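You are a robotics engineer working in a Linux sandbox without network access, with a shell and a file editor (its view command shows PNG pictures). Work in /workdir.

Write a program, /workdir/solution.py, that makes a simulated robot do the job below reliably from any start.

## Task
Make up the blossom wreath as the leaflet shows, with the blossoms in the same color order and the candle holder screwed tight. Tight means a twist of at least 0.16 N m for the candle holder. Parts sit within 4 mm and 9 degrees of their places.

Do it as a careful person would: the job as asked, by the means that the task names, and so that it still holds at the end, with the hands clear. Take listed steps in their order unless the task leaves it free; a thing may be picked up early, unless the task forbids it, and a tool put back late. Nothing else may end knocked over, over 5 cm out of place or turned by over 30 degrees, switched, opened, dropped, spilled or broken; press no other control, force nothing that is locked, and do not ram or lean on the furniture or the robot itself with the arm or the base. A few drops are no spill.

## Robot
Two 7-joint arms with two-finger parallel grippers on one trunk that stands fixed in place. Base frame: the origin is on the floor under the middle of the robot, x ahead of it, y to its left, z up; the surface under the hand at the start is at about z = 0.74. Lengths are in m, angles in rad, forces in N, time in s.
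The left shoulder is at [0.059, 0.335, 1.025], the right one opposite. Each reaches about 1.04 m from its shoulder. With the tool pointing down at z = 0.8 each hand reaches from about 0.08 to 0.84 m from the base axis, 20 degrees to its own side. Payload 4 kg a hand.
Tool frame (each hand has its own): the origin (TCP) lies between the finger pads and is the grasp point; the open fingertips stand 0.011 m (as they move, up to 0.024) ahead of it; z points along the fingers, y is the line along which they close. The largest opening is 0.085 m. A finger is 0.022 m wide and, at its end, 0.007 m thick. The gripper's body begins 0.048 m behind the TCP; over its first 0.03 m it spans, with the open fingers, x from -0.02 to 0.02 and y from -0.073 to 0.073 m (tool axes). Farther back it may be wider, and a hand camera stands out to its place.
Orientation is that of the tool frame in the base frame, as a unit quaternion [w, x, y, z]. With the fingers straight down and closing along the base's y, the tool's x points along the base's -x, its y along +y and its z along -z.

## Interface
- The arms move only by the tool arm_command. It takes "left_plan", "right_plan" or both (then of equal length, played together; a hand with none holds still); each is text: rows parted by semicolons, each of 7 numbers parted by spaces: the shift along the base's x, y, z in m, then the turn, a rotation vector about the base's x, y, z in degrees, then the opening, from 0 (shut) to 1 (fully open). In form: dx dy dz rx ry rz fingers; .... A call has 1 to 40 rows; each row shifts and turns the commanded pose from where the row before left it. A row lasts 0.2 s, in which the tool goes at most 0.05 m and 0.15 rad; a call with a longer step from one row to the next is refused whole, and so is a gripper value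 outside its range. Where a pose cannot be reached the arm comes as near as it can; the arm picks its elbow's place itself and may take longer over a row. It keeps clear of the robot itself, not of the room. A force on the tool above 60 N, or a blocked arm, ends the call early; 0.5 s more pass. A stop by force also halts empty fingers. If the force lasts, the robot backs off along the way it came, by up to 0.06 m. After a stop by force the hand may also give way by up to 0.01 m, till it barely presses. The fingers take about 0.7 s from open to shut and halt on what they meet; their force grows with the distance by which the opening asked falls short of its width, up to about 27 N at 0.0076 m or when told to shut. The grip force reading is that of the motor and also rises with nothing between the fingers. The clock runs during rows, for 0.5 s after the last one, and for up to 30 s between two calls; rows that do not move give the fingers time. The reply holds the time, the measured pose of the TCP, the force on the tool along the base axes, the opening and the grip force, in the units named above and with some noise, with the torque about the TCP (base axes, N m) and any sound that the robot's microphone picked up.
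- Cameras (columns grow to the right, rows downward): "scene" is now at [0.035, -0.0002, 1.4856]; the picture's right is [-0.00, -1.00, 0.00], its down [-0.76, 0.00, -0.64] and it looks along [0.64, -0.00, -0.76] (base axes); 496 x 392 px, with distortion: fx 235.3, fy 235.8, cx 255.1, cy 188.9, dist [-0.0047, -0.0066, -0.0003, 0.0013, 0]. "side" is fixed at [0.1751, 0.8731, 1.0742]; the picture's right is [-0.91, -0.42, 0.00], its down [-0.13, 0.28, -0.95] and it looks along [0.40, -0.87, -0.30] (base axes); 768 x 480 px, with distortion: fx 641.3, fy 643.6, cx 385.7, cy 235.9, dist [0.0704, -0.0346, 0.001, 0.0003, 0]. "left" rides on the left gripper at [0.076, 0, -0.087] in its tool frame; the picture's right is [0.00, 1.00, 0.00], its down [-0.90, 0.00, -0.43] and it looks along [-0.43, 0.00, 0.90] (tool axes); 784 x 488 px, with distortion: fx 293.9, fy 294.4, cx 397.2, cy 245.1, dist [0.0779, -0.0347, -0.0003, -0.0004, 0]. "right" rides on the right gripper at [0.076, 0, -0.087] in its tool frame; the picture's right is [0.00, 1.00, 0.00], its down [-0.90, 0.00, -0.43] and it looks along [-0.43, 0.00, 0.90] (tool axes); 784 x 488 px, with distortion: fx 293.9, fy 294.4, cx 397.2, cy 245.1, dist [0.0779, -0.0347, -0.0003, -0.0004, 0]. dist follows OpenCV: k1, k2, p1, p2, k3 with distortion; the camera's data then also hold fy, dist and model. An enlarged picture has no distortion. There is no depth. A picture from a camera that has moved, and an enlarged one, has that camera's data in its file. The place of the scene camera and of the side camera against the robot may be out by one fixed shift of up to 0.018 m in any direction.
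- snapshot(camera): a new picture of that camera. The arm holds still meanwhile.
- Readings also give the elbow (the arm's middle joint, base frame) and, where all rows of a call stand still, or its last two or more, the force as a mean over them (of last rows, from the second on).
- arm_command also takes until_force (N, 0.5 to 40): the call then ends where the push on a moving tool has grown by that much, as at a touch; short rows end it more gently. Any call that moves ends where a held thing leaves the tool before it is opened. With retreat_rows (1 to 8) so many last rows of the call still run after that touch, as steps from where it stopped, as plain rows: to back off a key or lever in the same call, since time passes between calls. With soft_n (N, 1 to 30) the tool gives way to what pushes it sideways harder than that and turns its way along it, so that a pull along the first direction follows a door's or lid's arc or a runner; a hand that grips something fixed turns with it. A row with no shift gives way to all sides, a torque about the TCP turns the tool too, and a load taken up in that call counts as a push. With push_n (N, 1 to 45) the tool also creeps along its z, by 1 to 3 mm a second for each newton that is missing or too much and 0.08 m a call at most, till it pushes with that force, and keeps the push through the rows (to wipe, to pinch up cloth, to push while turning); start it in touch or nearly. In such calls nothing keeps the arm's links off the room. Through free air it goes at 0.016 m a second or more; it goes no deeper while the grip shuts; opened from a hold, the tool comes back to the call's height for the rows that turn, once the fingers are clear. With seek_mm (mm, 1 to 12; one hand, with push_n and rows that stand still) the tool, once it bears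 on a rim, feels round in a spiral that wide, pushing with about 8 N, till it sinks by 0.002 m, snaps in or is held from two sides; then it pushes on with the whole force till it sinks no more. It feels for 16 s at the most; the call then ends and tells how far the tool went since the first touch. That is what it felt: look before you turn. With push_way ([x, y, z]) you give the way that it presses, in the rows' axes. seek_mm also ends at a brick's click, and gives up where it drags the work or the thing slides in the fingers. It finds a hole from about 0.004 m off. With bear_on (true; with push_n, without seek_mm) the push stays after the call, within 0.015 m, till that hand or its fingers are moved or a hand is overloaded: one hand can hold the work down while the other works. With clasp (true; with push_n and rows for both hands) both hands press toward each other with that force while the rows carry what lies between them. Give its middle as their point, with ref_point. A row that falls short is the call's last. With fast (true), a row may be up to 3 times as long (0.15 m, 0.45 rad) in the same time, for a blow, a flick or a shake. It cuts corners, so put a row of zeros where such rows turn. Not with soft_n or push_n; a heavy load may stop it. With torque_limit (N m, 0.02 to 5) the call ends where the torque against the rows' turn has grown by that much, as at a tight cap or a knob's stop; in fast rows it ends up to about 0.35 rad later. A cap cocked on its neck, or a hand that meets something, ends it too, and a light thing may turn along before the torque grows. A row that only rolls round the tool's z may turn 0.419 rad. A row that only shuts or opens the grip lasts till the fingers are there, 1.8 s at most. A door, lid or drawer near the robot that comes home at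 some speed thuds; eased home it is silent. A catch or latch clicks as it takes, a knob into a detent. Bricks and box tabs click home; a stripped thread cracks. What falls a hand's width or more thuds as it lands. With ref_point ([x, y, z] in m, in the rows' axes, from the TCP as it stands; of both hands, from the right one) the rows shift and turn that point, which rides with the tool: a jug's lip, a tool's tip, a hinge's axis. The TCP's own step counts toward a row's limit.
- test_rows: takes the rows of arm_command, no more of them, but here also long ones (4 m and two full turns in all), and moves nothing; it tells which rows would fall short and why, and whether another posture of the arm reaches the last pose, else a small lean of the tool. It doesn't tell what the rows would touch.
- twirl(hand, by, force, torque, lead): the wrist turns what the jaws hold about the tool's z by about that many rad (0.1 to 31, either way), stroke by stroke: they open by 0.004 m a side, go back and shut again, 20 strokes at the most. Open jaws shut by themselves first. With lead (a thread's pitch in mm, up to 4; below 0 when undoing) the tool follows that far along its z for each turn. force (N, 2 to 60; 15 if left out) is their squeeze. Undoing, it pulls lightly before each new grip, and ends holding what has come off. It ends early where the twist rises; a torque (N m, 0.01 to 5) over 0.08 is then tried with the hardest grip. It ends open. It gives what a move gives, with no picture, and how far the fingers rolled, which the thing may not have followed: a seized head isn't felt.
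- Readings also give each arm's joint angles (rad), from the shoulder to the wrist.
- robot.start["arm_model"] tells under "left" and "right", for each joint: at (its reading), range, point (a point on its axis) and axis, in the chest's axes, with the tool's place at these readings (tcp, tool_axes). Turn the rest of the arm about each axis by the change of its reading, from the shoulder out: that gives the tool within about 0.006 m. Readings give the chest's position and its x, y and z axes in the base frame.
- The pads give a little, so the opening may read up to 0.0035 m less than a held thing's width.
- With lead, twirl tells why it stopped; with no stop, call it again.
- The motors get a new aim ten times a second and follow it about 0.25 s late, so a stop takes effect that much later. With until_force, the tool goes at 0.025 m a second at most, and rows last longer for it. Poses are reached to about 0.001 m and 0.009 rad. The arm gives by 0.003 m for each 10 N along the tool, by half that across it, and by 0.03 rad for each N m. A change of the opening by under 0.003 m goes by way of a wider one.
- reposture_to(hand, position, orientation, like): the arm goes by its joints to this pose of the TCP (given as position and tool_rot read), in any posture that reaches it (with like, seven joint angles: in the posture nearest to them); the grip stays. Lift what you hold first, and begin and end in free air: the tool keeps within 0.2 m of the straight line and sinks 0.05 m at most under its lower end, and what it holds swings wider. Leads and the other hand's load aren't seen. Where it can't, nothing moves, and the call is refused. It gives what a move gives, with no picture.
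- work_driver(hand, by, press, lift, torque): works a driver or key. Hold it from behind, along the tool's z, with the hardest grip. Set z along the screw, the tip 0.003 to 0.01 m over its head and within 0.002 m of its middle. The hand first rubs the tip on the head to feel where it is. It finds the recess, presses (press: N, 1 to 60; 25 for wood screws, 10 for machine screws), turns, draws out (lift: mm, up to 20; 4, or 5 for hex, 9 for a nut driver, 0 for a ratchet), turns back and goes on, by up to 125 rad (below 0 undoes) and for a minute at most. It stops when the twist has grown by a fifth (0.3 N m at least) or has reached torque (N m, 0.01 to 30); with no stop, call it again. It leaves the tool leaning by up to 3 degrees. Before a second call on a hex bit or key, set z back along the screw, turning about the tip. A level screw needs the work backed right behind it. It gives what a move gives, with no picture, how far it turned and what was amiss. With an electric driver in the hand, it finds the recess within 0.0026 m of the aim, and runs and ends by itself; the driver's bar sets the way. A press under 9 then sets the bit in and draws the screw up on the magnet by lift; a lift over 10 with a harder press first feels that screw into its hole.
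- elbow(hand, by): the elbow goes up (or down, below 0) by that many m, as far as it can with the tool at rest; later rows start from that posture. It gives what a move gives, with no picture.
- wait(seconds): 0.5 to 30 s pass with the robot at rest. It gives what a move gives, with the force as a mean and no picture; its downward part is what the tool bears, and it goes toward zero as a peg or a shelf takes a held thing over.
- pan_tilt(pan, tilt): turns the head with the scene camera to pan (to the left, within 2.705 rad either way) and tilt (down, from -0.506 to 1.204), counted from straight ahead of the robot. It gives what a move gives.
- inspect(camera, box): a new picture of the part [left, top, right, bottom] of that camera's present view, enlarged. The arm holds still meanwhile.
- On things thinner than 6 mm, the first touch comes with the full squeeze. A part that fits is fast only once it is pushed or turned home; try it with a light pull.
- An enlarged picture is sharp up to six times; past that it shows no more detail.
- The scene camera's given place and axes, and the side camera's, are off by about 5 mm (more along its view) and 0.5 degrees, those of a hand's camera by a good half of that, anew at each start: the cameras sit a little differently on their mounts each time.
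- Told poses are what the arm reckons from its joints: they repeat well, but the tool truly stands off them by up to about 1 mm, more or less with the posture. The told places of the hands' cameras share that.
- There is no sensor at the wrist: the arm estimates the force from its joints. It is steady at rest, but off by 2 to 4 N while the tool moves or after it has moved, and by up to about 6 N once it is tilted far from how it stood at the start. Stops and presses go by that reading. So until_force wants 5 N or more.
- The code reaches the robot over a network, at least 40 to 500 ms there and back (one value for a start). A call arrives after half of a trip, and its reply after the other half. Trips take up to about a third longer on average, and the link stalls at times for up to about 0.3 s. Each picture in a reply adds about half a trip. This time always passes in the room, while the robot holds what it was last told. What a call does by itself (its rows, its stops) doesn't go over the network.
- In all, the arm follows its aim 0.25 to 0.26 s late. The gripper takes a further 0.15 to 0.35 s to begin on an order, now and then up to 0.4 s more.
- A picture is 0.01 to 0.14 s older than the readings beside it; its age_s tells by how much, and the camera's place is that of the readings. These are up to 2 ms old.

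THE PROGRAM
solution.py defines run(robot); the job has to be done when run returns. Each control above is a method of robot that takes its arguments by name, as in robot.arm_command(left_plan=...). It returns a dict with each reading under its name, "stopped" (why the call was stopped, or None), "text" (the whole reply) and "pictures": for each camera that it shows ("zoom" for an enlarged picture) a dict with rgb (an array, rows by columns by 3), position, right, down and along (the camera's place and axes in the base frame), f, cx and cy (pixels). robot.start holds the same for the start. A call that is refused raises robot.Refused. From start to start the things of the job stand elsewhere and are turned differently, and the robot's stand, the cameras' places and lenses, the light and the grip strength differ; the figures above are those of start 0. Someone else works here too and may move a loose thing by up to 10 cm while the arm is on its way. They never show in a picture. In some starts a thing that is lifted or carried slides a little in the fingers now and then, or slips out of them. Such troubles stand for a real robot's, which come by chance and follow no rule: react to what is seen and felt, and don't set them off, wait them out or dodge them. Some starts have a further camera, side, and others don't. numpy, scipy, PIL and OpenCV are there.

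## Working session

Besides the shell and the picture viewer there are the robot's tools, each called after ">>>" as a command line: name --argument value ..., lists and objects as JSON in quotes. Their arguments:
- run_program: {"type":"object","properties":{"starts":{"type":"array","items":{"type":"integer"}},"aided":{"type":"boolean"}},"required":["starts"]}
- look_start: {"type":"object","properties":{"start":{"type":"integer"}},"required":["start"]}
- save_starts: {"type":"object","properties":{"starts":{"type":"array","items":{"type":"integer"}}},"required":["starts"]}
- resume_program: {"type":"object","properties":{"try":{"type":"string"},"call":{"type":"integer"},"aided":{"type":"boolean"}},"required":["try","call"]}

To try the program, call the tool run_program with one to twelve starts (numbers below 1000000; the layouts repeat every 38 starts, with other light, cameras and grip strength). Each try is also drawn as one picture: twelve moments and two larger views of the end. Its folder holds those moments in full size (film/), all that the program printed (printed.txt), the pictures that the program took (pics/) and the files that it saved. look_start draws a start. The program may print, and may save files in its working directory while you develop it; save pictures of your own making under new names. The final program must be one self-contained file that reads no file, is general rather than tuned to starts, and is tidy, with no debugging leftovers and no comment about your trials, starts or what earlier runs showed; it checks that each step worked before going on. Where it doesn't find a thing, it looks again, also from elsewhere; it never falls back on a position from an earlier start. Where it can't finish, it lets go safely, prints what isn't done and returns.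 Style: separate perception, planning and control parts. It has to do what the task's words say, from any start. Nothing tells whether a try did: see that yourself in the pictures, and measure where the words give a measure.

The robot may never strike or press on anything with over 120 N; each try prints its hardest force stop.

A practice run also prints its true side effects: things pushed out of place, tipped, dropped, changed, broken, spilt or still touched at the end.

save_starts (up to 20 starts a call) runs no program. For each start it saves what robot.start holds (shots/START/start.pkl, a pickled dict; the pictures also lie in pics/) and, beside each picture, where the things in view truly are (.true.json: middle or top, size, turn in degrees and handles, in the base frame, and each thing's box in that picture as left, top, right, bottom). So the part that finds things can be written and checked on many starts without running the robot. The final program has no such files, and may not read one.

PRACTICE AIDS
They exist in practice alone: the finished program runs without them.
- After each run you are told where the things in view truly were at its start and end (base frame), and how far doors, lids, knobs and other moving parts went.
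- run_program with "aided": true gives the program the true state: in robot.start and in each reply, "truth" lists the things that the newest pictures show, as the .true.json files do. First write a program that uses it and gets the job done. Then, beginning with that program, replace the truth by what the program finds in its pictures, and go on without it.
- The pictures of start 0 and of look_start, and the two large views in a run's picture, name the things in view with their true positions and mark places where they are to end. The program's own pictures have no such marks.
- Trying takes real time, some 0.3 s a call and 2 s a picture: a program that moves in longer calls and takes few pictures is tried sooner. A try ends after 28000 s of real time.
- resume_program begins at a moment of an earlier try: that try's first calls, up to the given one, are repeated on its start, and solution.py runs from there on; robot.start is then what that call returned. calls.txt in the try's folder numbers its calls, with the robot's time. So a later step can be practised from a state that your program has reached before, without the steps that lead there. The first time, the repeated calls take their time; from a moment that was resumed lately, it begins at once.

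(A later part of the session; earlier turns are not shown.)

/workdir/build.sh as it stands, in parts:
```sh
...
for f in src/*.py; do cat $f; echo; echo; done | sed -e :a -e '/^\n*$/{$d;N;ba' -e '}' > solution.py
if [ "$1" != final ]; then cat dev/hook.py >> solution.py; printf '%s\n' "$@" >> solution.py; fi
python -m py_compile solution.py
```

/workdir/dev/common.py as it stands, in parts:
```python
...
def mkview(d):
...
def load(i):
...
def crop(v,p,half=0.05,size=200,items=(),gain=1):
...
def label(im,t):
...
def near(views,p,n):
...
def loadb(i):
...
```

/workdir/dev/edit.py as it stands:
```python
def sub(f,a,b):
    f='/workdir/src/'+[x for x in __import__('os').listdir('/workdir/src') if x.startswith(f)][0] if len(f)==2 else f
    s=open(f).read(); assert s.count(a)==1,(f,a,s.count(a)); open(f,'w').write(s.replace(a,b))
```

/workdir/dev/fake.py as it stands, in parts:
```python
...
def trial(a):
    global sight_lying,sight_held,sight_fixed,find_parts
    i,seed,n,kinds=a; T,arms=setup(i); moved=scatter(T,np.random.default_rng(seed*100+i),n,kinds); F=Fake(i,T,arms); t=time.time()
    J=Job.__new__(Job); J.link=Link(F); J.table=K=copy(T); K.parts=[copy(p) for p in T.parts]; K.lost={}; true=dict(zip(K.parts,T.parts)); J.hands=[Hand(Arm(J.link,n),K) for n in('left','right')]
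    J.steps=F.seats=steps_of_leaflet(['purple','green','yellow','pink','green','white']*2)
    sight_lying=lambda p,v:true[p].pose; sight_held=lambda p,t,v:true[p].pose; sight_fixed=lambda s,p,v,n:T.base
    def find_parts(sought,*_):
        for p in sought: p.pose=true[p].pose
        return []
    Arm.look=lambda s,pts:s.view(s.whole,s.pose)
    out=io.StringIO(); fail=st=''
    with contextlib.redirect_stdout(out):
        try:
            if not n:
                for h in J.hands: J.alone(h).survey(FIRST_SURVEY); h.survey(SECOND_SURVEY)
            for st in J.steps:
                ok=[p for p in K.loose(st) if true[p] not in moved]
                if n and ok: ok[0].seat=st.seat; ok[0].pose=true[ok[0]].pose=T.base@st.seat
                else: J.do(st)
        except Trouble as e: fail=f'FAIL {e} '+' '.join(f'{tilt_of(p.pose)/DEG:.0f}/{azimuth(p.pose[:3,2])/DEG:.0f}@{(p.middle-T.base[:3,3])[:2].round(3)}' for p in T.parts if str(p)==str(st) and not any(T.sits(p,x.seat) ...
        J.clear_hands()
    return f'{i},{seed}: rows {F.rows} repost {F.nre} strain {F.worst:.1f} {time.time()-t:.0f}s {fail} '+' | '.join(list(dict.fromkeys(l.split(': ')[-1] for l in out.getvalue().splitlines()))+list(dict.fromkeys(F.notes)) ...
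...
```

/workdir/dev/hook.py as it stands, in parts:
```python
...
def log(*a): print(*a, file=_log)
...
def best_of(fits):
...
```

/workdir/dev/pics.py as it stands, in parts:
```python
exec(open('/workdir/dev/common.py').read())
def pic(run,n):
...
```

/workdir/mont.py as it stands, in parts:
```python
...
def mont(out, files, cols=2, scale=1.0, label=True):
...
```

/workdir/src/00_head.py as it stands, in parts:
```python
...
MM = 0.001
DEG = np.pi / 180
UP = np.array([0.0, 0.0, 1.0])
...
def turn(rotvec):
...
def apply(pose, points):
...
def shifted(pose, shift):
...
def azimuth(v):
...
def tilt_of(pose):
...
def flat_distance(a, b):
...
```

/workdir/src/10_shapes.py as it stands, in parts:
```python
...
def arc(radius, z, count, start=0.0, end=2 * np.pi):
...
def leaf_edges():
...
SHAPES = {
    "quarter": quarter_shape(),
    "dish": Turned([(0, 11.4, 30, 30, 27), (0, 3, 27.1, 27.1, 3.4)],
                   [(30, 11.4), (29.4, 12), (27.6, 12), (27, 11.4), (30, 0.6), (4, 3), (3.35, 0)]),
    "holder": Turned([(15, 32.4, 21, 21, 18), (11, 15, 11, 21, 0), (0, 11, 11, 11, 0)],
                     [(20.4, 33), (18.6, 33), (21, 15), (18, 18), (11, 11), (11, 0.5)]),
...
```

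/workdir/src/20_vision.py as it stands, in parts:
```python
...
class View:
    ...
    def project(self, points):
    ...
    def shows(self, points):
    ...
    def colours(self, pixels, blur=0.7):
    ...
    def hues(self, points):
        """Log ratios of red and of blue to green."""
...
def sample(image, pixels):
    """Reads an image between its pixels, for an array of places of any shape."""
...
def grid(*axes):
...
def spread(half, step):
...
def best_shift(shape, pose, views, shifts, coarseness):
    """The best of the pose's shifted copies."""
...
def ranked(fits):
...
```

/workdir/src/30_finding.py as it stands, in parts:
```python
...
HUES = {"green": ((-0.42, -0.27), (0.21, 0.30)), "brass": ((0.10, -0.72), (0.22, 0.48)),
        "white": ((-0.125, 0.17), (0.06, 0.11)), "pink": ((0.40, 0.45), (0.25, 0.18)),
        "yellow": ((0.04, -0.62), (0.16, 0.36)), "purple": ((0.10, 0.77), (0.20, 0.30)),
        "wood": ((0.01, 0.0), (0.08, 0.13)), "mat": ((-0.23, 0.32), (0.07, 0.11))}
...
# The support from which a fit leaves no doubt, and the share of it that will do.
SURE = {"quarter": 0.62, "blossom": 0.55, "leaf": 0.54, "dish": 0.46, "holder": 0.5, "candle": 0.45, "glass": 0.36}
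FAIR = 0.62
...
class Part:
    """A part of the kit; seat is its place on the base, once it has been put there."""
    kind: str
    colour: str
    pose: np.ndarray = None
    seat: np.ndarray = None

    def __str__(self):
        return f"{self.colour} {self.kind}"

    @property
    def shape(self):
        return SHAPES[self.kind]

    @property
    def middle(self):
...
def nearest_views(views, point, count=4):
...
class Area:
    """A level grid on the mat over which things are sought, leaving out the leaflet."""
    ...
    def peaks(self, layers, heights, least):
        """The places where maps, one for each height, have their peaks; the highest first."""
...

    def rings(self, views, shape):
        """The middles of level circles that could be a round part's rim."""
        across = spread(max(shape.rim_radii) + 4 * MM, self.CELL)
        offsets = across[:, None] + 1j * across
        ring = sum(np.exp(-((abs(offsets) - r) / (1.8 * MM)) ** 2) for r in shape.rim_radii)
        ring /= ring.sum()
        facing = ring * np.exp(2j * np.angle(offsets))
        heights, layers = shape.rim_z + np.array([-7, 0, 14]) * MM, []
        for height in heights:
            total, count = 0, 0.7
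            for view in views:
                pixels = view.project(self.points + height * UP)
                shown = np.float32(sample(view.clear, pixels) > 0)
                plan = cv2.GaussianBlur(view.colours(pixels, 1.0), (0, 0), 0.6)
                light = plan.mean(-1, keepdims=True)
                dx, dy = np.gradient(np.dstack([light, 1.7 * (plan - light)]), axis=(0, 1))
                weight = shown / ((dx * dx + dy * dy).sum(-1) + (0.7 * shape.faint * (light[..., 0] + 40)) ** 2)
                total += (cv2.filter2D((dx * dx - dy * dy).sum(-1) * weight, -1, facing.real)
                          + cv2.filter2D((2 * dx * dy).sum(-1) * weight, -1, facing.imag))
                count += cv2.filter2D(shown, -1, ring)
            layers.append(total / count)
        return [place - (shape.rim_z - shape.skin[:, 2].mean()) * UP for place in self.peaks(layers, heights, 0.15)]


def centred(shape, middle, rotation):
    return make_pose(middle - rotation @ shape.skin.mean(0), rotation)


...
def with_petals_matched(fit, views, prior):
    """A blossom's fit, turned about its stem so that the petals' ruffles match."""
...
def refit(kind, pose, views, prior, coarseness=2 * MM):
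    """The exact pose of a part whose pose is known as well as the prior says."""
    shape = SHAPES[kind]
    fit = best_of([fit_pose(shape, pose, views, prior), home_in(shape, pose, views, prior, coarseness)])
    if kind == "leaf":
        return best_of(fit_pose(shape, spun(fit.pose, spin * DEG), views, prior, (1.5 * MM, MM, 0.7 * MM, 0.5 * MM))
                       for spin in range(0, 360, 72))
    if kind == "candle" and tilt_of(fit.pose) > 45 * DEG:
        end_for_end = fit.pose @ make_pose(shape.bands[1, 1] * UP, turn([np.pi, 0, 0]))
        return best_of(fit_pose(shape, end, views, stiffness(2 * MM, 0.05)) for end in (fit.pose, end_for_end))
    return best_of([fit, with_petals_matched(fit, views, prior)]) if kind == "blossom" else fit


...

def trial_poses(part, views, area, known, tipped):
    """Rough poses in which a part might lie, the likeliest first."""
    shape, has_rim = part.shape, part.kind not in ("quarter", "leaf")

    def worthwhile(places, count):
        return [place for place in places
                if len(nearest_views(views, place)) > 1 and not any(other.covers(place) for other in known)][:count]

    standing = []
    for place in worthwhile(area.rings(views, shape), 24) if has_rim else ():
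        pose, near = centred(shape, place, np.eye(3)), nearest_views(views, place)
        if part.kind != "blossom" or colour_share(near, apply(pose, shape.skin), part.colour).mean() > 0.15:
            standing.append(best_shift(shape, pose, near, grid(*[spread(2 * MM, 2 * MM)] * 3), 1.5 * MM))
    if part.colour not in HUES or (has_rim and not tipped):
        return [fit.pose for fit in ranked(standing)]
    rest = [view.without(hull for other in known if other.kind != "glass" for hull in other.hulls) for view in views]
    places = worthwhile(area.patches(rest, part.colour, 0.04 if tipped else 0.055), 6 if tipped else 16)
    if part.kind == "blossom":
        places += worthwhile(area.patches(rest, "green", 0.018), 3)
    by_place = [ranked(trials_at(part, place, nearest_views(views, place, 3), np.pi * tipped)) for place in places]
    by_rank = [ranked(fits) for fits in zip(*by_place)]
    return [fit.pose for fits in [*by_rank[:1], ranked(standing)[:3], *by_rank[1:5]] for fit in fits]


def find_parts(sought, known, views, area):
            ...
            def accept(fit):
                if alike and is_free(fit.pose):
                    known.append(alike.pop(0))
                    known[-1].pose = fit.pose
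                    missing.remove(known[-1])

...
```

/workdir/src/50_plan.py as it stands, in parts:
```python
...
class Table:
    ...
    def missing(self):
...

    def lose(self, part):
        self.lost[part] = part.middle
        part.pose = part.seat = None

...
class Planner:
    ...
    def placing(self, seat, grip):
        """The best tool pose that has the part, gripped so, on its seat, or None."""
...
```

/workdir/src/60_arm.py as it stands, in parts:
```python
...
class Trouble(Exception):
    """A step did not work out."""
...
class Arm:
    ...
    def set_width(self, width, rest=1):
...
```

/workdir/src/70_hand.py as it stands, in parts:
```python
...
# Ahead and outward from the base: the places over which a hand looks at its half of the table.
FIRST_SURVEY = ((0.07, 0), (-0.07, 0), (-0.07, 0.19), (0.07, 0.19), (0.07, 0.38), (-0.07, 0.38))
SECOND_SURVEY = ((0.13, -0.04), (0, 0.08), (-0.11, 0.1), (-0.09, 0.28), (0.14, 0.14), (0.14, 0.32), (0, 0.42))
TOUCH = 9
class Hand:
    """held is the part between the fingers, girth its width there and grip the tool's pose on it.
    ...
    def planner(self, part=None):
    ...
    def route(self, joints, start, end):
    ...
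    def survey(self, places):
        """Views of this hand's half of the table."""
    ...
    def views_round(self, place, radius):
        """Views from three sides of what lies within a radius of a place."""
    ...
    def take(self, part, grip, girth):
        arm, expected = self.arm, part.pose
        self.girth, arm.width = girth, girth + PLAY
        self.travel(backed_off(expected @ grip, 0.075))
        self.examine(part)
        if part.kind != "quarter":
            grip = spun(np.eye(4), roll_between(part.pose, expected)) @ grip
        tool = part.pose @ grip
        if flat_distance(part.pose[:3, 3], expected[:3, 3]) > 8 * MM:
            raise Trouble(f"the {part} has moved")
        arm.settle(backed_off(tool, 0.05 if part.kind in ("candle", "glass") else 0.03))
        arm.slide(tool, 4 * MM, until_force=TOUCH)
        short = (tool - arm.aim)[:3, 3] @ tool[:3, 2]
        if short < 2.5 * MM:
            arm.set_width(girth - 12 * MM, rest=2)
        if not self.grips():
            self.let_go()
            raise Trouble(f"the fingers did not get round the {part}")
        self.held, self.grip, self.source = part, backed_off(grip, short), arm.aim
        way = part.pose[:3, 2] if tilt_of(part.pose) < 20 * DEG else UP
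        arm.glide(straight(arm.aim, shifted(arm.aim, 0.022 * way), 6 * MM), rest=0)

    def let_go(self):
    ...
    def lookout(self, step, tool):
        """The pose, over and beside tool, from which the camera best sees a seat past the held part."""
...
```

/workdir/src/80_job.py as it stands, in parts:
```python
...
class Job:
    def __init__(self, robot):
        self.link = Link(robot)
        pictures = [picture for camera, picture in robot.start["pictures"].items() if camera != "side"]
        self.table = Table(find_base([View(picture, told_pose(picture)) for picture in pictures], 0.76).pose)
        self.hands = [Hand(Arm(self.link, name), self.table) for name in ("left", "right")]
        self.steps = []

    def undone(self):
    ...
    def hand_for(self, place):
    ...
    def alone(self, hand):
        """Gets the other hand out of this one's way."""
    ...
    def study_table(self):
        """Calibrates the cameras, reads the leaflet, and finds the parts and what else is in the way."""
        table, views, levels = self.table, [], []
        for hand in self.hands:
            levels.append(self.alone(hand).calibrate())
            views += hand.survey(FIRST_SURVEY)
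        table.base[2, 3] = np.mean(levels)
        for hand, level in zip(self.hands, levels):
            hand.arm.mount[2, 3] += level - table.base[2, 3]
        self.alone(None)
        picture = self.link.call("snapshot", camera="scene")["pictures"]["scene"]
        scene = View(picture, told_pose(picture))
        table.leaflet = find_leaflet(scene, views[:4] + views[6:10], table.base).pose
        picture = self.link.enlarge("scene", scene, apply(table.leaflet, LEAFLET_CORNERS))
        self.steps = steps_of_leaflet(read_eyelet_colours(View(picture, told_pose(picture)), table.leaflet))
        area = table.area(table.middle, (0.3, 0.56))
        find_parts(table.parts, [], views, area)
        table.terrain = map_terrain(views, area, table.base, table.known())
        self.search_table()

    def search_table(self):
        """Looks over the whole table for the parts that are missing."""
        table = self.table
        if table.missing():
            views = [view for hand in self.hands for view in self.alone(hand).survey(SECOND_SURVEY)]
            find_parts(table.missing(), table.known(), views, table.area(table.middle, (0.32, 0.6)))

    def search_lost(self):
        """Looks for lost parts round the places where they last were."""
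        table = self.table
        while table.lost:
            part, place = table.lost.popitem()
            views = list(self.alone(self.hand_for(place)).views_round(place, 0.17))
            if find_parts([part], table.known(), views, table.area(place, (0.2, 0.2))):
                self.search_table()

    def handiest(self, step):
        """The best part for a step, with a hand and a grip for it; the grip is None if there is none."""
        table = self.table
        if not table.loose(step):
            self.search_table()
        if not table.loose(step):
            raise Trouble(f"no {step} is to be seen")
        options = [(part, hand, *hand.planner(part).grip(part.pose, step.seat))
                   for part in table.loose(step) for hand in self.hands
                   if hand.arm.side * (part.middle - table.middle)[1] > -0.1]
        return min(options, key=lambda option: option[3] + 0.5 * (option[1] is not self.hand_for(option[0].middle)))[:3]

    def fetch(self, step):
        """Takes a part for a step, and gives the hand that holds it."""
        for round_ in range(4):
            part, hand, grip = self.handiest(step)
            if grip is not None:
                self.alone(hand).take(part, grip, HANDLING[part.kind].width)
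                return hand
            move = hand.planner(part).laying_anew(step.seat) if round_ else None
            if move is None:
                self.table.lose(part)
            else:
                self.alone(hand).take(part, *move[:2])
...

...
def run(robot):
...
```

View /workdir/v/a.png

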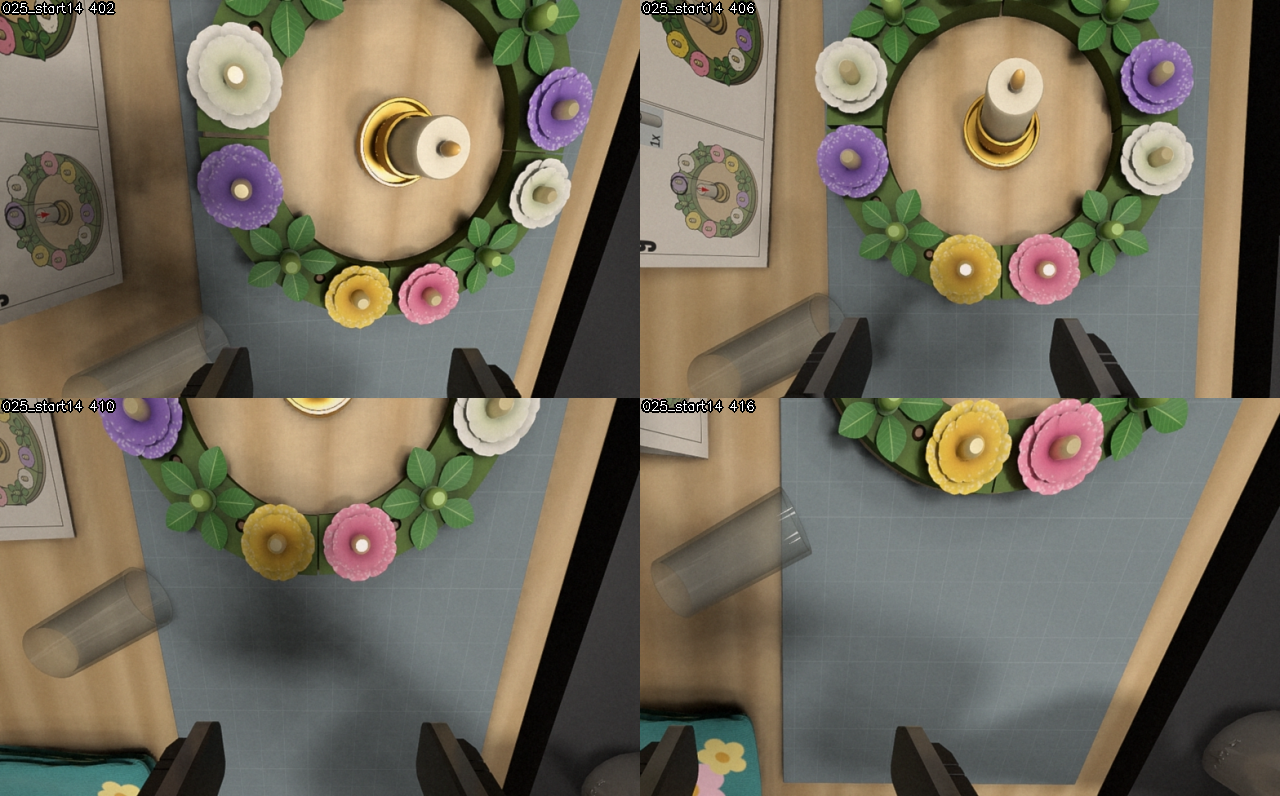

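```bash
cd /workdir && cat > /tmp/e.py <<'E'
exec(open('dev/edit.py').read())
s=open('src/30_finding.py').read(); a=s.index('    def rings(self'); b=s.index('def centred')
s=s[:a]+'''    def edge_matches(self, views, height, faint, templates):
        """Maps of how well the edges at a height match templates: weights times squared normals, as complex numbers."""
        field, count = 0, 0
        for view in views:
            pixels = view.project(self.points + height * UP)
            shown = np.float32(sample(view.clear, pixels) > 0)
            plan = cv2.GaussianBlur(view.colours(pixels, 1.0), (0, 0), 0.6)
            light = plan.mean(-1, keepdims=True)
            dx, dy = np.gradient(np.dstack([light, 1.7 * (plan - light)]), axis=(0, 1))
            weight = shown / ((dx * dx + dy * dy).sum(-1) + (0.7 * faint * (light[..., 0] + 40)) ** 2)
            field, count = field + ((dx + 1j * dy) ** 2).sum(-1) * weight, count + shown
        return [(cv2.filter2D(field.real, -1, template.real) + cv2.filter2D(field.imag, -1, template.imag))
                / cv2.filter2D(count + 0.7, -1, abs(template)) for template in templates]

    def rings(self, views, shape):
        """The middles of level circles that could be a round part's rim."""
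        across = spread(max(shape.rim_radii) + 4 * MM, self.CELL)
        offsets = across[:, None] + 1j * across
        ring = sum(np.exp(2j * np.angle(offsets) - ((abs(offsets) - r) / (1.8 * MM)) ** 2) for r in shape.rim_radii)
        heights = shape.rim_z + np.array([-7, 0, 14]) * MM
        layers = [self.edge_matches(views, height, shape.faint, [ring])[0] for height in heights]
        return [place - (shape.rim_z - shape.skin[:, 2].mean()) * UP for place in self.peaks(layers, heights, 0.15)]

    def tubes(self, views, shape):
        """The middles of pairs of lines that could be the sides of a lying tube."""
        across, templates = spread(0.8 * shape.height, self.CELL), []
        for way in np.exp(1j * np.arange(0, 180, 6) * DEG):
            offsets = (across[:, None] + 1j * across) / way
            sides = np.exp(-((abs(offsets.real) - 1.04 * shape.radius) / (3 * MM)) ** 2)
            templates.append(way ** 2 * sides * np.interp(abs(offsets.imag) / shape.height, (0.45, 0.6, 0.8), (1, -1, 0)))
        heights = shape.radius + np.array([-5, 5, 20, 35]) * MM
        return self.peaks([np.max(self.edge_matches(views, height, shape.faint, templates), 0) for height in heights],
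                          heights, 0.04)


'''+s[b:]
open('src/30_finding.py','w').write(s)
sub('30','''    if part.colour not in HUES or (has_rim and not tipped):
        return [fit.pose for fit in ranked(standing)]
''','''    if has_rim and not tipped:
        return [fit.pose for fit in ranked(standing)]
    if part.kind == "glass":
        lying = [tube_at(shape, place, nearest_views(views, place)) for place in worthwhile(area.tubes(views, shape), 12)]
        return [fit.pose for fit in ranked(lying)[:6] + ranked(standing)[:6]]
''')
sub('30','''def trial_poses(''','''def tube_at(shape, middle, views):
    """The rough pose of a tube that lies near a place."""
    shifts = grid(spread(0.012, 0.004), spread(0.004, 0.004), spread(0.024, 0.006))

    def best_at(yaws, tilts):
        rotations = [turn(UP * yaw) @ turn([0, tilt, 0]) for yaw, tilt in grid(yaws, tilts) * DEG]
        return best_of(best_shift(shape, centred(shape, middle, r), views, shifts @ r.T, 2 * MM) for r in rotations)

    level = best_at(np.arange(0, 180, 7.5), [90]).pose
    return best_at(azimuth(level[:3, 2]) / DEG + spread(4, 4), 90 + spread(28, 7))


def trial_poses(''')
sub('30','''    return best_of([fit, with_petals_matched(fit, views, prior)]) if kind == "blossom" else fit
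''','''    return best_of([fit, with_petals_matched(fit, views, prior)]) if kind == "blossom" else fit
''')
sub('30','''    """A part of the kit; seat is its place on the base, once it has been put there."""
    kind: str
    colour: str
    pose: np.ndarray = None
    seat: np.ndarray = None
''','''    """A part of the kit; seat is its place on the base, once it has been put there."""
    kind: str
    colour: str
    pose: np.ndarray = None
    seat: np.ndarray = None
    doubtful: bool = False
''')
sub('30','''                    known[-1].pose = fit.pose
''','''                    known[-1].pose, known[-1].doubtful = fit.pose, tipped
''')
sub('30','"glass": 0.36}','"glass": 0.42}')
s=open('src/80_job.py').read(); a=s.index('    def search_table'); b=s.index('    def handiest')
s=s[:a]+'''    def search_table(self):
        """Looks over the whole table for the parts that are missing."""
        table = self.table
        if table.missing():
            places = SURVEYS[self.surveys % len(SURVEYS)]
            views = [view for hand in self.hands for view in self.alone(hand).survey(places)]
            find_parts(table.missing(), table.known(), views, table.area(table.middle, (0.32, 0.6)))
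            self.surveys += 1
            self.settle_doubts()

    def search_round(self, part, places, radius):
        """Looks anew for a part within a radius of some places."""
        table = self.table
        views = [view for place in places for view in self.alone(self.hand_for(place)).views_round(place, radius)]
        part.pose = None
        find_parts([part], table.known(), views, table.area(np.mean(places, 0), np.ptp(places, axis=0)[:2] / 2 + radius))

    def settle_doubts(self):
        """Takes a closer look at each part that was not plain to see."""
        for part in self.table.known():
            if part.doubtful:
                self.search_round(part, [part.middle], 0.12 if part.kind in ("quarter", "glass") else 0.07)
                part.doubtful = False

    def search_lost(self):
        """Looks for lost parts along the way on which they were lost, and then everywhere."""
        while self.table.lost:
            part, (start, end) = self.table.lost.popitem()
            self.search_round(part, np.linspace(start, end, round(flat_distance(start, end) / 0.14) + 1), 0.18)
            self.settle_doubts()
            if part.pose is None:
                self.search_table()

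'''+s[b:]
s=s.replace('hand.survey(FIRST_SURVEY)','hand.survey(SURVEYS[0])').replace('''        self.search_table()

    def search_table''','''        self.settle_doubts()
        self.search_table()

    def search_table''').replace('self.steps = []\n','self.steps, self.surveys = [], 1\n')
open('src/80_job.py','w').write(s)
sub('70','''FIRST_SURVEY = ((0.07, 0), (-0.07, 0), (-0.07, 0.19), (0.07, 0.19), (0.07, 0.38), (-0.07, 0.38))
SECOND_SURVEY = ((0.13, -0.04), (0, 0.08), (-0.11, 0.1), (-0.09, 0.28), (0.14, 0.14), (0.14, 0.32), (0, 0.42))''','''SURVEYS = (((0.07, 0), (-0.07, 0), (-0.07, 0.19), (0.07, 0.19), (0.07, 0.38), (-0.07, 0.38)),
           ((0.13, -0.04), (0, 0.08), (-0.11, 0.1), (-0.09, 0.28), (0.14, 0.14), (0.14, 0.32), (0, 0.42)))''')
sub('50','''    def lose(self, part):
        self.lost[part] = part.middle
''','''    def lose(self, part, carried_from=None):
        self.lost[part] = part.middle, part.middle if carried_from is None else carried_from
''')
sub('70','''                self.table.lose(part)
                self.let_go()''','''                self.table.lose(part, self.source[:3, 3])
                self.let_go()''')
sub('70','''            self.let_go()
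            raise Trouble(f"the fingers did not get round the {part}")''','''            self.let_go()
            self.table.lose(part)
            raise Trouble(f"the fingers did not get round the {part}")''')
sub('dev/fake.py','survey(FIRST_SURVEY); h.survey(SECOND_SURVEY)','survey(SURVEYS[0]); h.survey(SURVEYS[1])')
open('dev/hook.py','a').write('''_find_parts = find_parts
def find_parts(sought, known, views, area):
    t = _time.process_time(); _conf.clear(); r = _find_parts(sought, known, views, area)
    log(f"   find #{_n[0]} {len(views)} views {_time.process_time() - t:.0f}s", [(str(p), None if p.pose is None else (round(tilt_of(p.pose) / DEG), (p.middle / MM).round().tolist(), round(max(f.support for f in _conf if f.pose is p.pose), 2))) for p in sought if len(sought) < 5 or p.doubtful or p.pose is None])
    V = []
    for v in views: v = copy(v); v.smoothed = {}; v.rgb = cv2.imencode('.png', v.rgb)[1]; v.clear = np.packbits(v.clear); V.append(v.__dict__)
    _pk.dump(([p.__dict__ for p in sought], [p.__dict__ for p in known], V, area.__dict__, list(_truth)), open(f'{_n[0]:04d}_find.pkl', 'wb'))
    return r
_conf = []; _confirm = confirm
def confirm(*a): _conf.append(_confirm(*a)); return _conf[-1]
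_line_up = Hand.line_up; _dropped = []; _rng = np.random.default_rng(int(_time.time()))
def _dropping(self, step):
    if step not in _dropped and DROP(step):
        _dropped.append(step); arm = self.arm; tool = self.planner(self.held).placing(shifted(step.seat, 2 * MM * UP), self.grip)
        path = None if tool is None else self.route(arm.joints, arm.aim, self.lookout(step, tool))[0]
        if path:
            k = _rng.integers(len(path)); arm.run(path[:k]); arm.width = self.girth + 8 * MM; arm.run(path[k:k + 9], rest=2); arm.set_width(self.girth - 12 * MM, 2); raise Trouble('test drop')
    _dropped.append(step); return _line_up(self, step)
Hand.line_up = _dropping
DROP = lambda step: False
_print = print
def print(*a, **k):
    if 'file' not in k: _print('>>>', *a, file=_log)
    if 'test drop' not in str(a) or 'file' in k: _print(*a, **k)
''')
open('dev/common.py','a').write('''def findcase(f):
    sought,known,V,area,truth=pickle.load(open(f,'rb')); V=[mkview(d) for d in V]
    for v in V: v.rgb=cv2.imdecode(v.rgb,1); v.clear=np.unpackbits(v.clear).reshape(v.rgb.shape[:2])
    A=Area.__new__(Area); A.__dict__.update(area); mk=lambda d:Part(d['kind'],d['colour'],d['pose'],d['seat'])
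    return [mk(d) for d in sought],[mk(d) for d in known],V,A,truth
''')
E
python /tmp/e.py; ./build.sh "DROP=lambda s:True"; ls data/state*
```

```text
data/state0.pkl
data/state10.pkl
data/state13.pkl
data/state14.pkl
data/state2.pkl
data/state3.pkl
data/state8.pkl
```

>>> run_program --starts '[10,3]' --aided true

```text
start 10: the program ran to its end; ended at 854 s after 420 calls; force stops 0; side effects: none; picture: runs/026_start10/film.png
truly, at the start (base frame, m): wreath base middle [0.515, 0.05, 0.764], turned -90.0 degrees; ring quarter middle [0.352, 0.397, 0.757], turned -179.0 degrees; ring quarter middle [0.464, 0.375, 0.757], turned 0.0 degrees; ring quarter middle [0.54, 0.375, 0.757], turned 0.0 degrees; ring quarter middle [0.616, 0.375, 0.757], turned 0.0 degrees; blossom pick middle [0.38, -0.155, 0.772], turned -90.0 degrees; leaf pick middle [0.382, -0.243, 0.769], turned -61.0 degrees; blossom pick middle [0.331, -0.338, 0.762], turned 105.0 degrees; blossom pick middle [0.663, -0.413, 0.762], turned -112.0 degrees; leaf pick middle [0.463, -0.154, 0.769], turned 26.0 degrees; blossom pick middle [0.54, -0.155, 0.772], turned 55.0 degrees; blossom pick middle [0.54, -0.24, 0.772], turned 84.0 degrees; leaf pick middle [0.619, -0.152, 0.769], turned 113.0 degrees; blossom pick middle [0.509, -0.419, 0.762], turned -147.0 degrees; blossom pick middle [0.423, -0.418, 0.762], turned -13.0 degrees; leaf pick middle [0.663, -0.298, 0.764], turned -148.0 degrees
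truly, at the end (base frame, m): wreath base middle [0.515, 0.05, 0.764], turned -90.0 degrees; ring quarter middle [0.383, 0.252, 0.769], turned -163.0 degrees; ring quarter middle [0.586, 0.121, 0.771], turned 45.0 degrees; ring quarter middle [0.586, -0.021, 0.771], turned -45.0 degrees; ring quarter middle [0.444, -0.021, 0.771], turned -135.0 degrees; blossom pick middle [0.38, -0.155, 0.772], turned -90.0 degrees; leaf pick middle [0.382, -0.243, 0.769], turned -61.0 degrees; blossom pick middle [0.331, -0.338, 0.762], turned 105.0 degrees; blossom pick middle [0.663, -0.413, 0.762], turned -112.0 degrees; leaf pick middle [0.463, -0.154, 0.769], turned 26.0 degrees; blossom pick middle [0.54, -0.155, 0.772], turned 55.0 degrees; blossom pick middle [0.54, -0.24, 0.772], turned 84.0 degrees; leaf pick middle [0.619, -0.152, 0.769], turned 113.0 degrees; blossom pick middle [0.509, -0.419, 0.762], turned -147.0 degrees; blossom pick middle [0.423, -0.418, 0.762], turned -13.0 degrees; leaf pick middle [0.663, -0.298, 0.764], turned -148.0 degrees
green quarter: no green quarter is to be seen
green quarter: no green quarter is to be seen
green quarter: no green quarter is to be seen
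green quarter: no green quarter is to be seen
green quarter: no green quarter is to be seen
green quarter: no green quarter is to be seen
green quarter: no green quarter is to be seen
green quarter: no green quarter is to be seen
green quarter: no green quarter is to be seen
Stopped: the green quarter could not be put in its place
Not done: green quarter, brass dish, brass holder, green leaf, green leaf, green leaf, green leaf, white blossom, white blossom, pink blossom, pink blossom, yellow blossom, yellow blossom, purple blossom, purple blossom, white candle, clear glass

start 3: the program ran to its end; ended at 1482 s after 768 calls; force stops 0; side effects: none; picture: runs/026_start3/film.png
truly, at the start (base frame, m): wreath base middle [0.415, 0.0, 0.764], turned -90.0 degrees; ring quarter middle [0.244, 0.39, 0.757], turned -167.0 degrees; ring quarter middle [0.364, 0.325, 0.757], turned 0.0 degrees; ring quarter middle [0.44, 0.325, 0.757], turned 0.0 degrees; ring quarter middle [0.516, 0.325, 0.757], turned 0.0 degrees; blossom pick middle [0.255, -0.203, 0.772], turned 2.0 degrees; leaf pick middle [0.281, -0.293, 0.769], turned -61.0 degrees; blossom pick middle [0.426, -0.4, 0.77], turned 35.0 degrees; blossom pick middle [0.554, -0.451, 0.762], turned 153.0 degrees; leaf pick middle [0.363, -0.204, 0.769], turned 26.0 degrees; blossom pick middle [0.44, -0.205, 0.772], turned 55.0 degrees; blossom pick middle [0.44, -0.29, 0.772], turned 84.0 degrees; leaf pick middle [0.519, -0.202, 0.769], turned 113.0 degrees; blossom pick middle [0.25, -0.416, 0.77], turned 4.0 degrees; blossom pick middle [0.331, -0.466, 0.762], turned -168.0 degrees; leaf pick middle [0.517, -0.291, 0.769], turned -160.0 degrees
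truly, at the end (base frame, m): wreath base middle [0.416, 0.0, 0.764], turned -90.0 degrees; ring quarter middle [0.345, 0.07, 0.771], turned 135.0 degrees; ring quarter middle [0.487, -0.071, 0.771], turned -45.0 degrees; ring quarter middle [0.346, -0.07, 0.771], turned -135.0 degrees; ring quarter middle [0.486, 0.071, 0.771], turned 45.0 degrees; blossom pick middle [0.255, -0.203, 0.772], turned 2.0 degrees; leaf pick middle [0.34, -0.08, 0.783], turned -11.0 degrees; blossom pick middle [0.426, -0.4, 0.77], turned 35.0 degrees; blossom pick middle [0.554, -0.451, 0.762], turned 153.0 degrees; leaf pick middle [0.335, 0.084, 0.783], turned 95.0 degrees; blossom pick middle [0.44, -0.205, 0.772], turned 55.0 degrees; blossom pick middle [0.44, -0.29, 0.772], turned 84.0 degrees; leaf pick middle [0.495, 0.084, 0.783], turned 109.0 degrees; blossom pick middle [0.25, -0.416, 0.77], turned 4.0 degrees; blossom pick middle [0.331, -0.466, 0.762], turned -168.0 degrees; leaf pick middle [0.516, -0.108, 0.768], turned -139.0 degrees
green quarter: the green quarter has moved
green leaf: no green leaf is to be seen
green leaf: no green leaf is to be seen
green leaf: no green leaf is to be seen
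green leaf: no green leaf is to be seen
green leaf: no green leaf is to be seen
green leaf: no green leaf is to be seen
green leaf: no green leaf is to be seen
green leaf: no green leaf is to be seen
green leaf: no green leaf is to be seen
Stopped: the green leaf could not be put in its place
Not done: green leaf, white blossom, white blossom, pink blossom, pink blossom, yellow blossom, yellow blossom, purple blossom, purple blossom, white candle, clear glass
```

```bash
cd /workdir; for r in 026_start10 026_start3; do grep "find #" runs/$r/log.txt | cut -c1-130 | head -26; echo; done; cat > dev/showfind.py <<'E'
exec(open('/workdir/dev/common.py').read())
ims=[]
for a in sys.argv[1:]:
    run,ns,*at=a.split(':')
    for n in ns.split(','):
        S,K,V,A,tr=findcase(f'runs/{run}/{int(n):04d}_find.pkl'); p=S[0]; c=np.array(eval(at[0])) if at else p.middle
        for v in near(V,c,3 if at else 1): ims.append(label(crop(v,c,{'glass':0.09,'quarter':0.13,'candle':0.07}.get(p.kind,0.05),400 if at else 400,[(p.shape,p.pose)] if p.pose is not None else [],1.3),f'{run} {n}'))
mont('v/a.png',ims,3)
E
```

```text
   find #31 9 views 2s [('green quarter', (9, [411.0, 275.0, 775.0], np.float64(0.85)))]
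   find #70 6 views 2s [('green quarter', (10, [503.0, 151.0, 791.0], np.float64(0.8)))]
   find #123 12 views 14s [('green quarter', None)]
   find #154 14 views 14s [('green quarter', None)]
   find #195 12 views 13s [('green quarter', None)]
   find #225 14 views 15s [('green quarter', None)]
   find #251 12 views 12s [('green quarter', None)]
   find #281 14 views 17s [('green quarter', None)]
   find #307 12 views 19s [('green quarter', None)]
   find #337 14 views 17s [('green quarter', None)]
   find #363 12 views 14s [('green quarter', None)]
   find #393 14 views 15s [('green quarter', None)]
   find #419 12 views 20s [('green quarter', None)]

   find #31 9 views 12s [('green quarter', None)]
   find #60 14 views 10s [('green quarter', (9, [415.0, 218.0, 776.0], np.float64(0.64)))]
   find #67 3 views 11s [('green quarter', (9, [415.0, 218.0, 774.0], np.float64(0.6)))]
   find #112 9 views 2s [('green quarter', (1, [410.0, 94.0, 782.0], np.float64(0.86)))]
   find #153 6 views 2s [('green quarter', (0, [339.0, 221.0, 765.0], np.float64(0.66)))]
   find #200 9 views 1s [('green quarter', (12, [303.0, 286.0, 785.0], np.float64(0.83)))]
   find #221 3 views 7s [('brass dish', (13, [229.0, 89.0, 751.0], np.float64(0.51)))]
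   find #227 3 views 4s [('brass dish', (14, [230.0, 89.0, 753.0], np.float64(0.6)))]
   find #252 6 views 2s [('brass dish', (8, [223.0, 89.0, 751.0], np.float64(0.53)))]
   find #293 6 views 1s [('brass holder', (0, [297.0, 161.0, 773.0], np.float64(0.67)))]
   find #354 9 views 7s [('green leaf', None)]
   find #380 12 views 4s [('green leaf', None)]
   find #427 9 views 19s [('green leaf', (36, [345.0, -1.0, 781.0], np.float64(0.55)))]
   find #433 3 views 7s [('green leaf', None)]
   find #463 14 views 5s [('green leaf', (36, [344.0, -1.0, 778.0], np.float64(0.71))), ('green leaf', None)]
   find #502 6 views 1s [('green leaf', (21, [284.0, -248.0, 768.0], np.float64(0.7)))]
   find #543 12 views 10s [('green leaf', None)]
   find #573 14 views 5s [('green leaf', None)]
   find #599 12 views 4s [('green leaf', None)]
   find #629 14 views 6s [('green leaf', None)]
   find #655 12 views 5s [('green leaf', None)]
   find #685 14 views 5s [('green leaf', None)]
   find #711 12 views 4s [('green leaf', None)]
   find #741 14 views 5s [('green leaf', None)]
   find #767 12 views 4s [('green leaf', None)]
```

```bash
cd /workdir; python dev/showfind.py "026_start10:123:[0.383,0.252,0.769]" "026_start3:31:[0.415,0.218,0.776]" "026_start3:543:[0.516,-0.108,0.768]"; python - <<'E'
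exec(open('/workdir/dev/common.py').read())
for run,n,key in (('026_start10',123,'quarter'),('026_start3',31,'quarter'),('026_start3',354,'leaf'),('026_start3',433,'leaf'),('026_start3',543,'leaf')):
    S,K,V,A,tr=findcase(f'/workdir/runs/{run}/{n:04d}_find.pkl'); print(run,n,[(t['centre'],t['tilt']) for t in tr if key in t['name'] and t['tilt']>3])
E
```

```text
026_start10 123 []
026_start3 31 [([0.418, 0.215, 0.767], 171)]
026_start3 354 [([0.516, -0.108, 0.768], 44)]
026_start3 433 [([0.346, 0.001, 0.777], 36), ([0.516, -0.108, 0.768], 44)]
026_start3 543 [([0.516, -0.108, 0.768], 44)]
```

View /workdir/v/a.png

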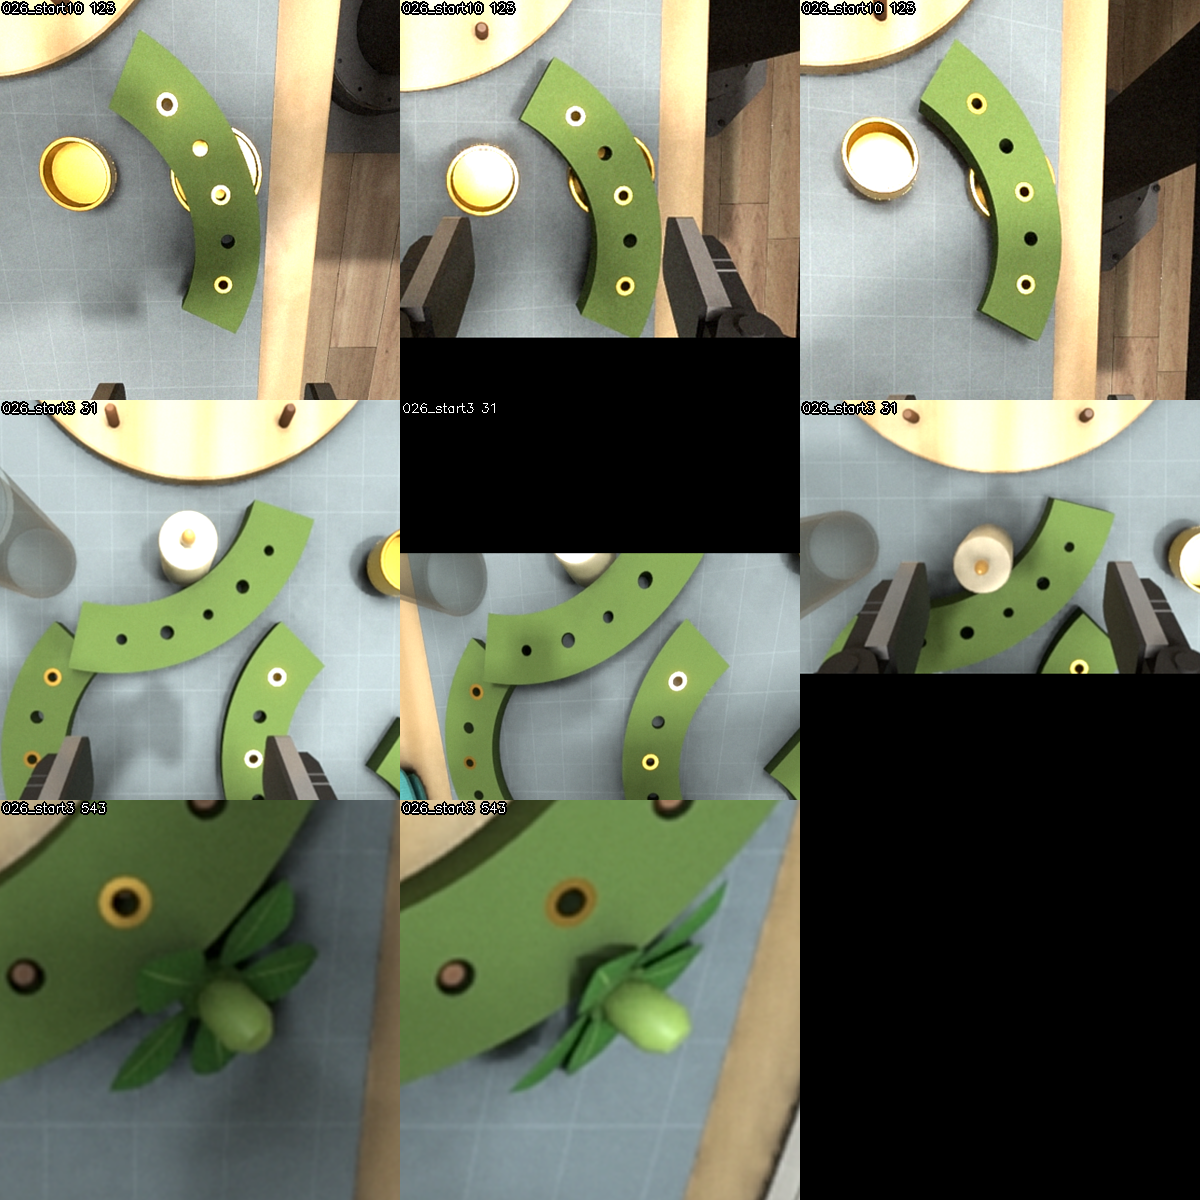

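```bash
cd /workdir && cat > /tmp/a.py <<'E'
exec(open('dev/common.py').read())
F=pickle.load(open('data/found.pkl','rb'))
for i in range(20):
    d=loadb(i); V=d['left_survey']+d['right_survey']; P=[Part(*f) for f in F[i]]; o=f'{i:2d}'
    for name,kind,pts in (('q','quarter',SHAPES['quarter'].skin),('leaf','leaf',np.concatenate([[c.mean(0)*[s,s,1]+0.3*(c[k]-c.mean(0)) for s in(0.9,1.1) for k in(6,26)] for c in leaf_edges()])),('knob','leaf',arc(0.003,0.034,8)[0]),('eye','quarter',arc(0.0045,0.018,12)[0])):
        H=np.concatenate([v.hues(q)[v.shows(q)] for p in P if p.kind==kind for q in [apply(p.pose,pts)] for v in nearest_views(V,p.middle,3)])
        o+=f'  {name} r{np.percentile(H[:,0],[10,50,90]).round(2)} b{np.median(H[:,1]):.2f}'
    print(o)
S,K,V,A,tr=findcase('runs/026_start3/0543_find.pkl'); print([t for t in tr if t['tilt']>30])
E
python /tmp/a.py
```

```text
 0  q r[-0.36 -0.35 -0.33] b-0.31  leaf r[-0.66 -0.58 -0.48] b-0.37  knob r[-0.34 -0.31 -0.29] b-0.32  eye r[-0.14 -0.09  0.04] b-0.26
 1  q r[-0.36 -0.35 -0.34] b-0.30  leaf r[-0.66 -0.6  -0.51] b-0.32  knob r[-0.34 -0.32 -0.29] b-0.34  eye r[-0.14 -0.1   0.04] b-0.30
 2  q r[-0.37 -0.36 -0.35] b-0.30  leaf r[-0.65 -0.6  -0.51] b-0.37  knob r[-0.34 -0.32 -0.3 ] b-0.36  eye r[-0.15 -0.04  0.04] b-0.39
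 3  q r[-0.37 -0.36 -0.35] b-0.30  leaf r[-0.67 -0.61 -0.53] b-0.35  knob r[-0.34 -0.32 -0.29] b-0.35  eye r[-0.16 -0.04  0.04] b-0.39
 4  q r[-0.37 -0.36 -0.34] b-0.30  leaf r[-0.65 -0.59 -0.52] b-0.33  knob r[-0.34 -0.32 -0.29] b-0.34  eye r[-0.15 -0.02  0.04] b-0.37
 5  q r[-0.37 -0.36 -0.35] b-0.29  leaf r[-0.67 -0.6  -0.52] b-0.34  knob r[-0.34 -0.32 -0.29] b-0.34  eye r[-0.11  0.02  0.05] b-0.39
 6  q r[-0.37 -0.36 -0.35] b-0.30  leaf r[-0.67 -0.61 -0.52] b-0.35  knob r[-0.34 -0.32 -0.29] b-0.33  eye r[-0.15 -0.03  0.04] b-0.35
 7  q r[-0.36 -0.35 -0.34] b-0.29  leaf r[-0.67 -0.6  -0.53] b-0.34  knob r[-0.34 -0.32 -0.29] b-0.34  eye r[-0.14 -0.04  0.05] b-0.35
 8  q r[-0.37 -0.36 -0.35] b-0.29  leaf r[-0.67 -0.61 -0.52] b-0.37  knob r[-0.34 -0.32 -0.29] b-0.35  eye r[-0.16 -0.03  0.04] b-0.32
 9  q r[-0.36 -0.35 -0.34] b-0.30  leaf r[-0.66 -0.59 -0.52] b-0.33  knob r[-0.33 -0.32 -0.28] b-0.34  eye r[-0.13 -0.08  0.04] b-0.29
10  q r[-0.36 -0.35 -0.34] b-0.29  leaf r[-0.66 -0.59 -0.5 ] b-0.38  knob r[-0.34 -0.32 -0.29] b-0.34  eye r[-0.18 -0.06  0.04] b-0.33
11  q r[-0.36 -0.35 -0.35] b-0.30  leaf r[-0.66 -0.6  -0.52] b-0.34  knob r[-0.34 -0.32 -0.29] b-0.34  eye r[-0.14 -0.06  0.04] b-0.37
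12  q r[-0.36 -0.35 -0.34] b-0.30  leaf r[-0.67 -0.6  -0.52] b-0.33  knob r[-0.33 -0.32 -0.29] b-0.33  eye r[-0.11 -0.09  0.04] b-0.28
13  q r[-0.36 -0.35 -0.34] b-0.29  leaf r[-0.66 -0.59 -0.51] b-0.33  knob r[-0.34 -0.32 -0.29] b-0.34  eye r[-0.16 -0.15  0.02] b-0.25
14  q r[-0.37 -0.36 -0.35] b-0.29  leaf r[-0.67 -0.61 -0.53] b-0.33  knob r[-0.34 -0.31 -0.29] b-0.33  eye r[-0.16 -0.05  0.04] b-0.34
15  q r[-0.37 -0.35 -0.34] b-0.29  leaf r[-0.67 -0.61 -0.53] b-0.36  knob r[-0.34 -0.32 -0.29] b-0.35  eye r[-0.12 -0.03  0.05] b-0.39
16  q r[-0.37 -0.36 -0.35] b-0.30  leaf r[-0.67 -0.6  -0.52] b-0.33  knob r[-0.34 -0.32 -0.29] b-0.34  eye r[-0.14 -0.02  0.04] b-0.39
17  q r[-0.37 -0.36 -0.35] b-0.29  leaf r[-0.67 -0.61 -0.53] b-0.34  knob r[-0.34 -0.32 -0.3 ] b-0.33  eye r[-0.15 -0.02  0.03] b-0.34
18  q r[-0.37 -0.36 -0.35] b-0.30  leaf r[-0.68 -0.61 -0.54] b-0.37  knob r[-0.34 -0.32 -0.3 ] b-0.34  eye r[-0.15 -0.01  0.04] b-0.38
19  q r[-0.37 -0.36 -0.35] b-0.29  leaf r[-0.67 -0.61 -0.52] b-0.39  knob r[-0.34 -0.31 -0.29] b-0.34  eye r[-0.12 -0.05  0.03] b-0.37
[{'name': 'ring quarter', 'centre': [0.346, -0.07, 0.771], 'size': [0.069, 0.19, 0.018], 'yaw': -135.0, 'tilt': 180, 'foot_top_z': [0.762, 0.78]}, {'name': 'leaf pick', 'centre': [0.516, -0.108, 0.768], 'size': [0.065, 0.067, 0.038], 'yaw': -139.0, 'tilt': 44, 'foot_top_z': [0.726, 0.811]}]
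```

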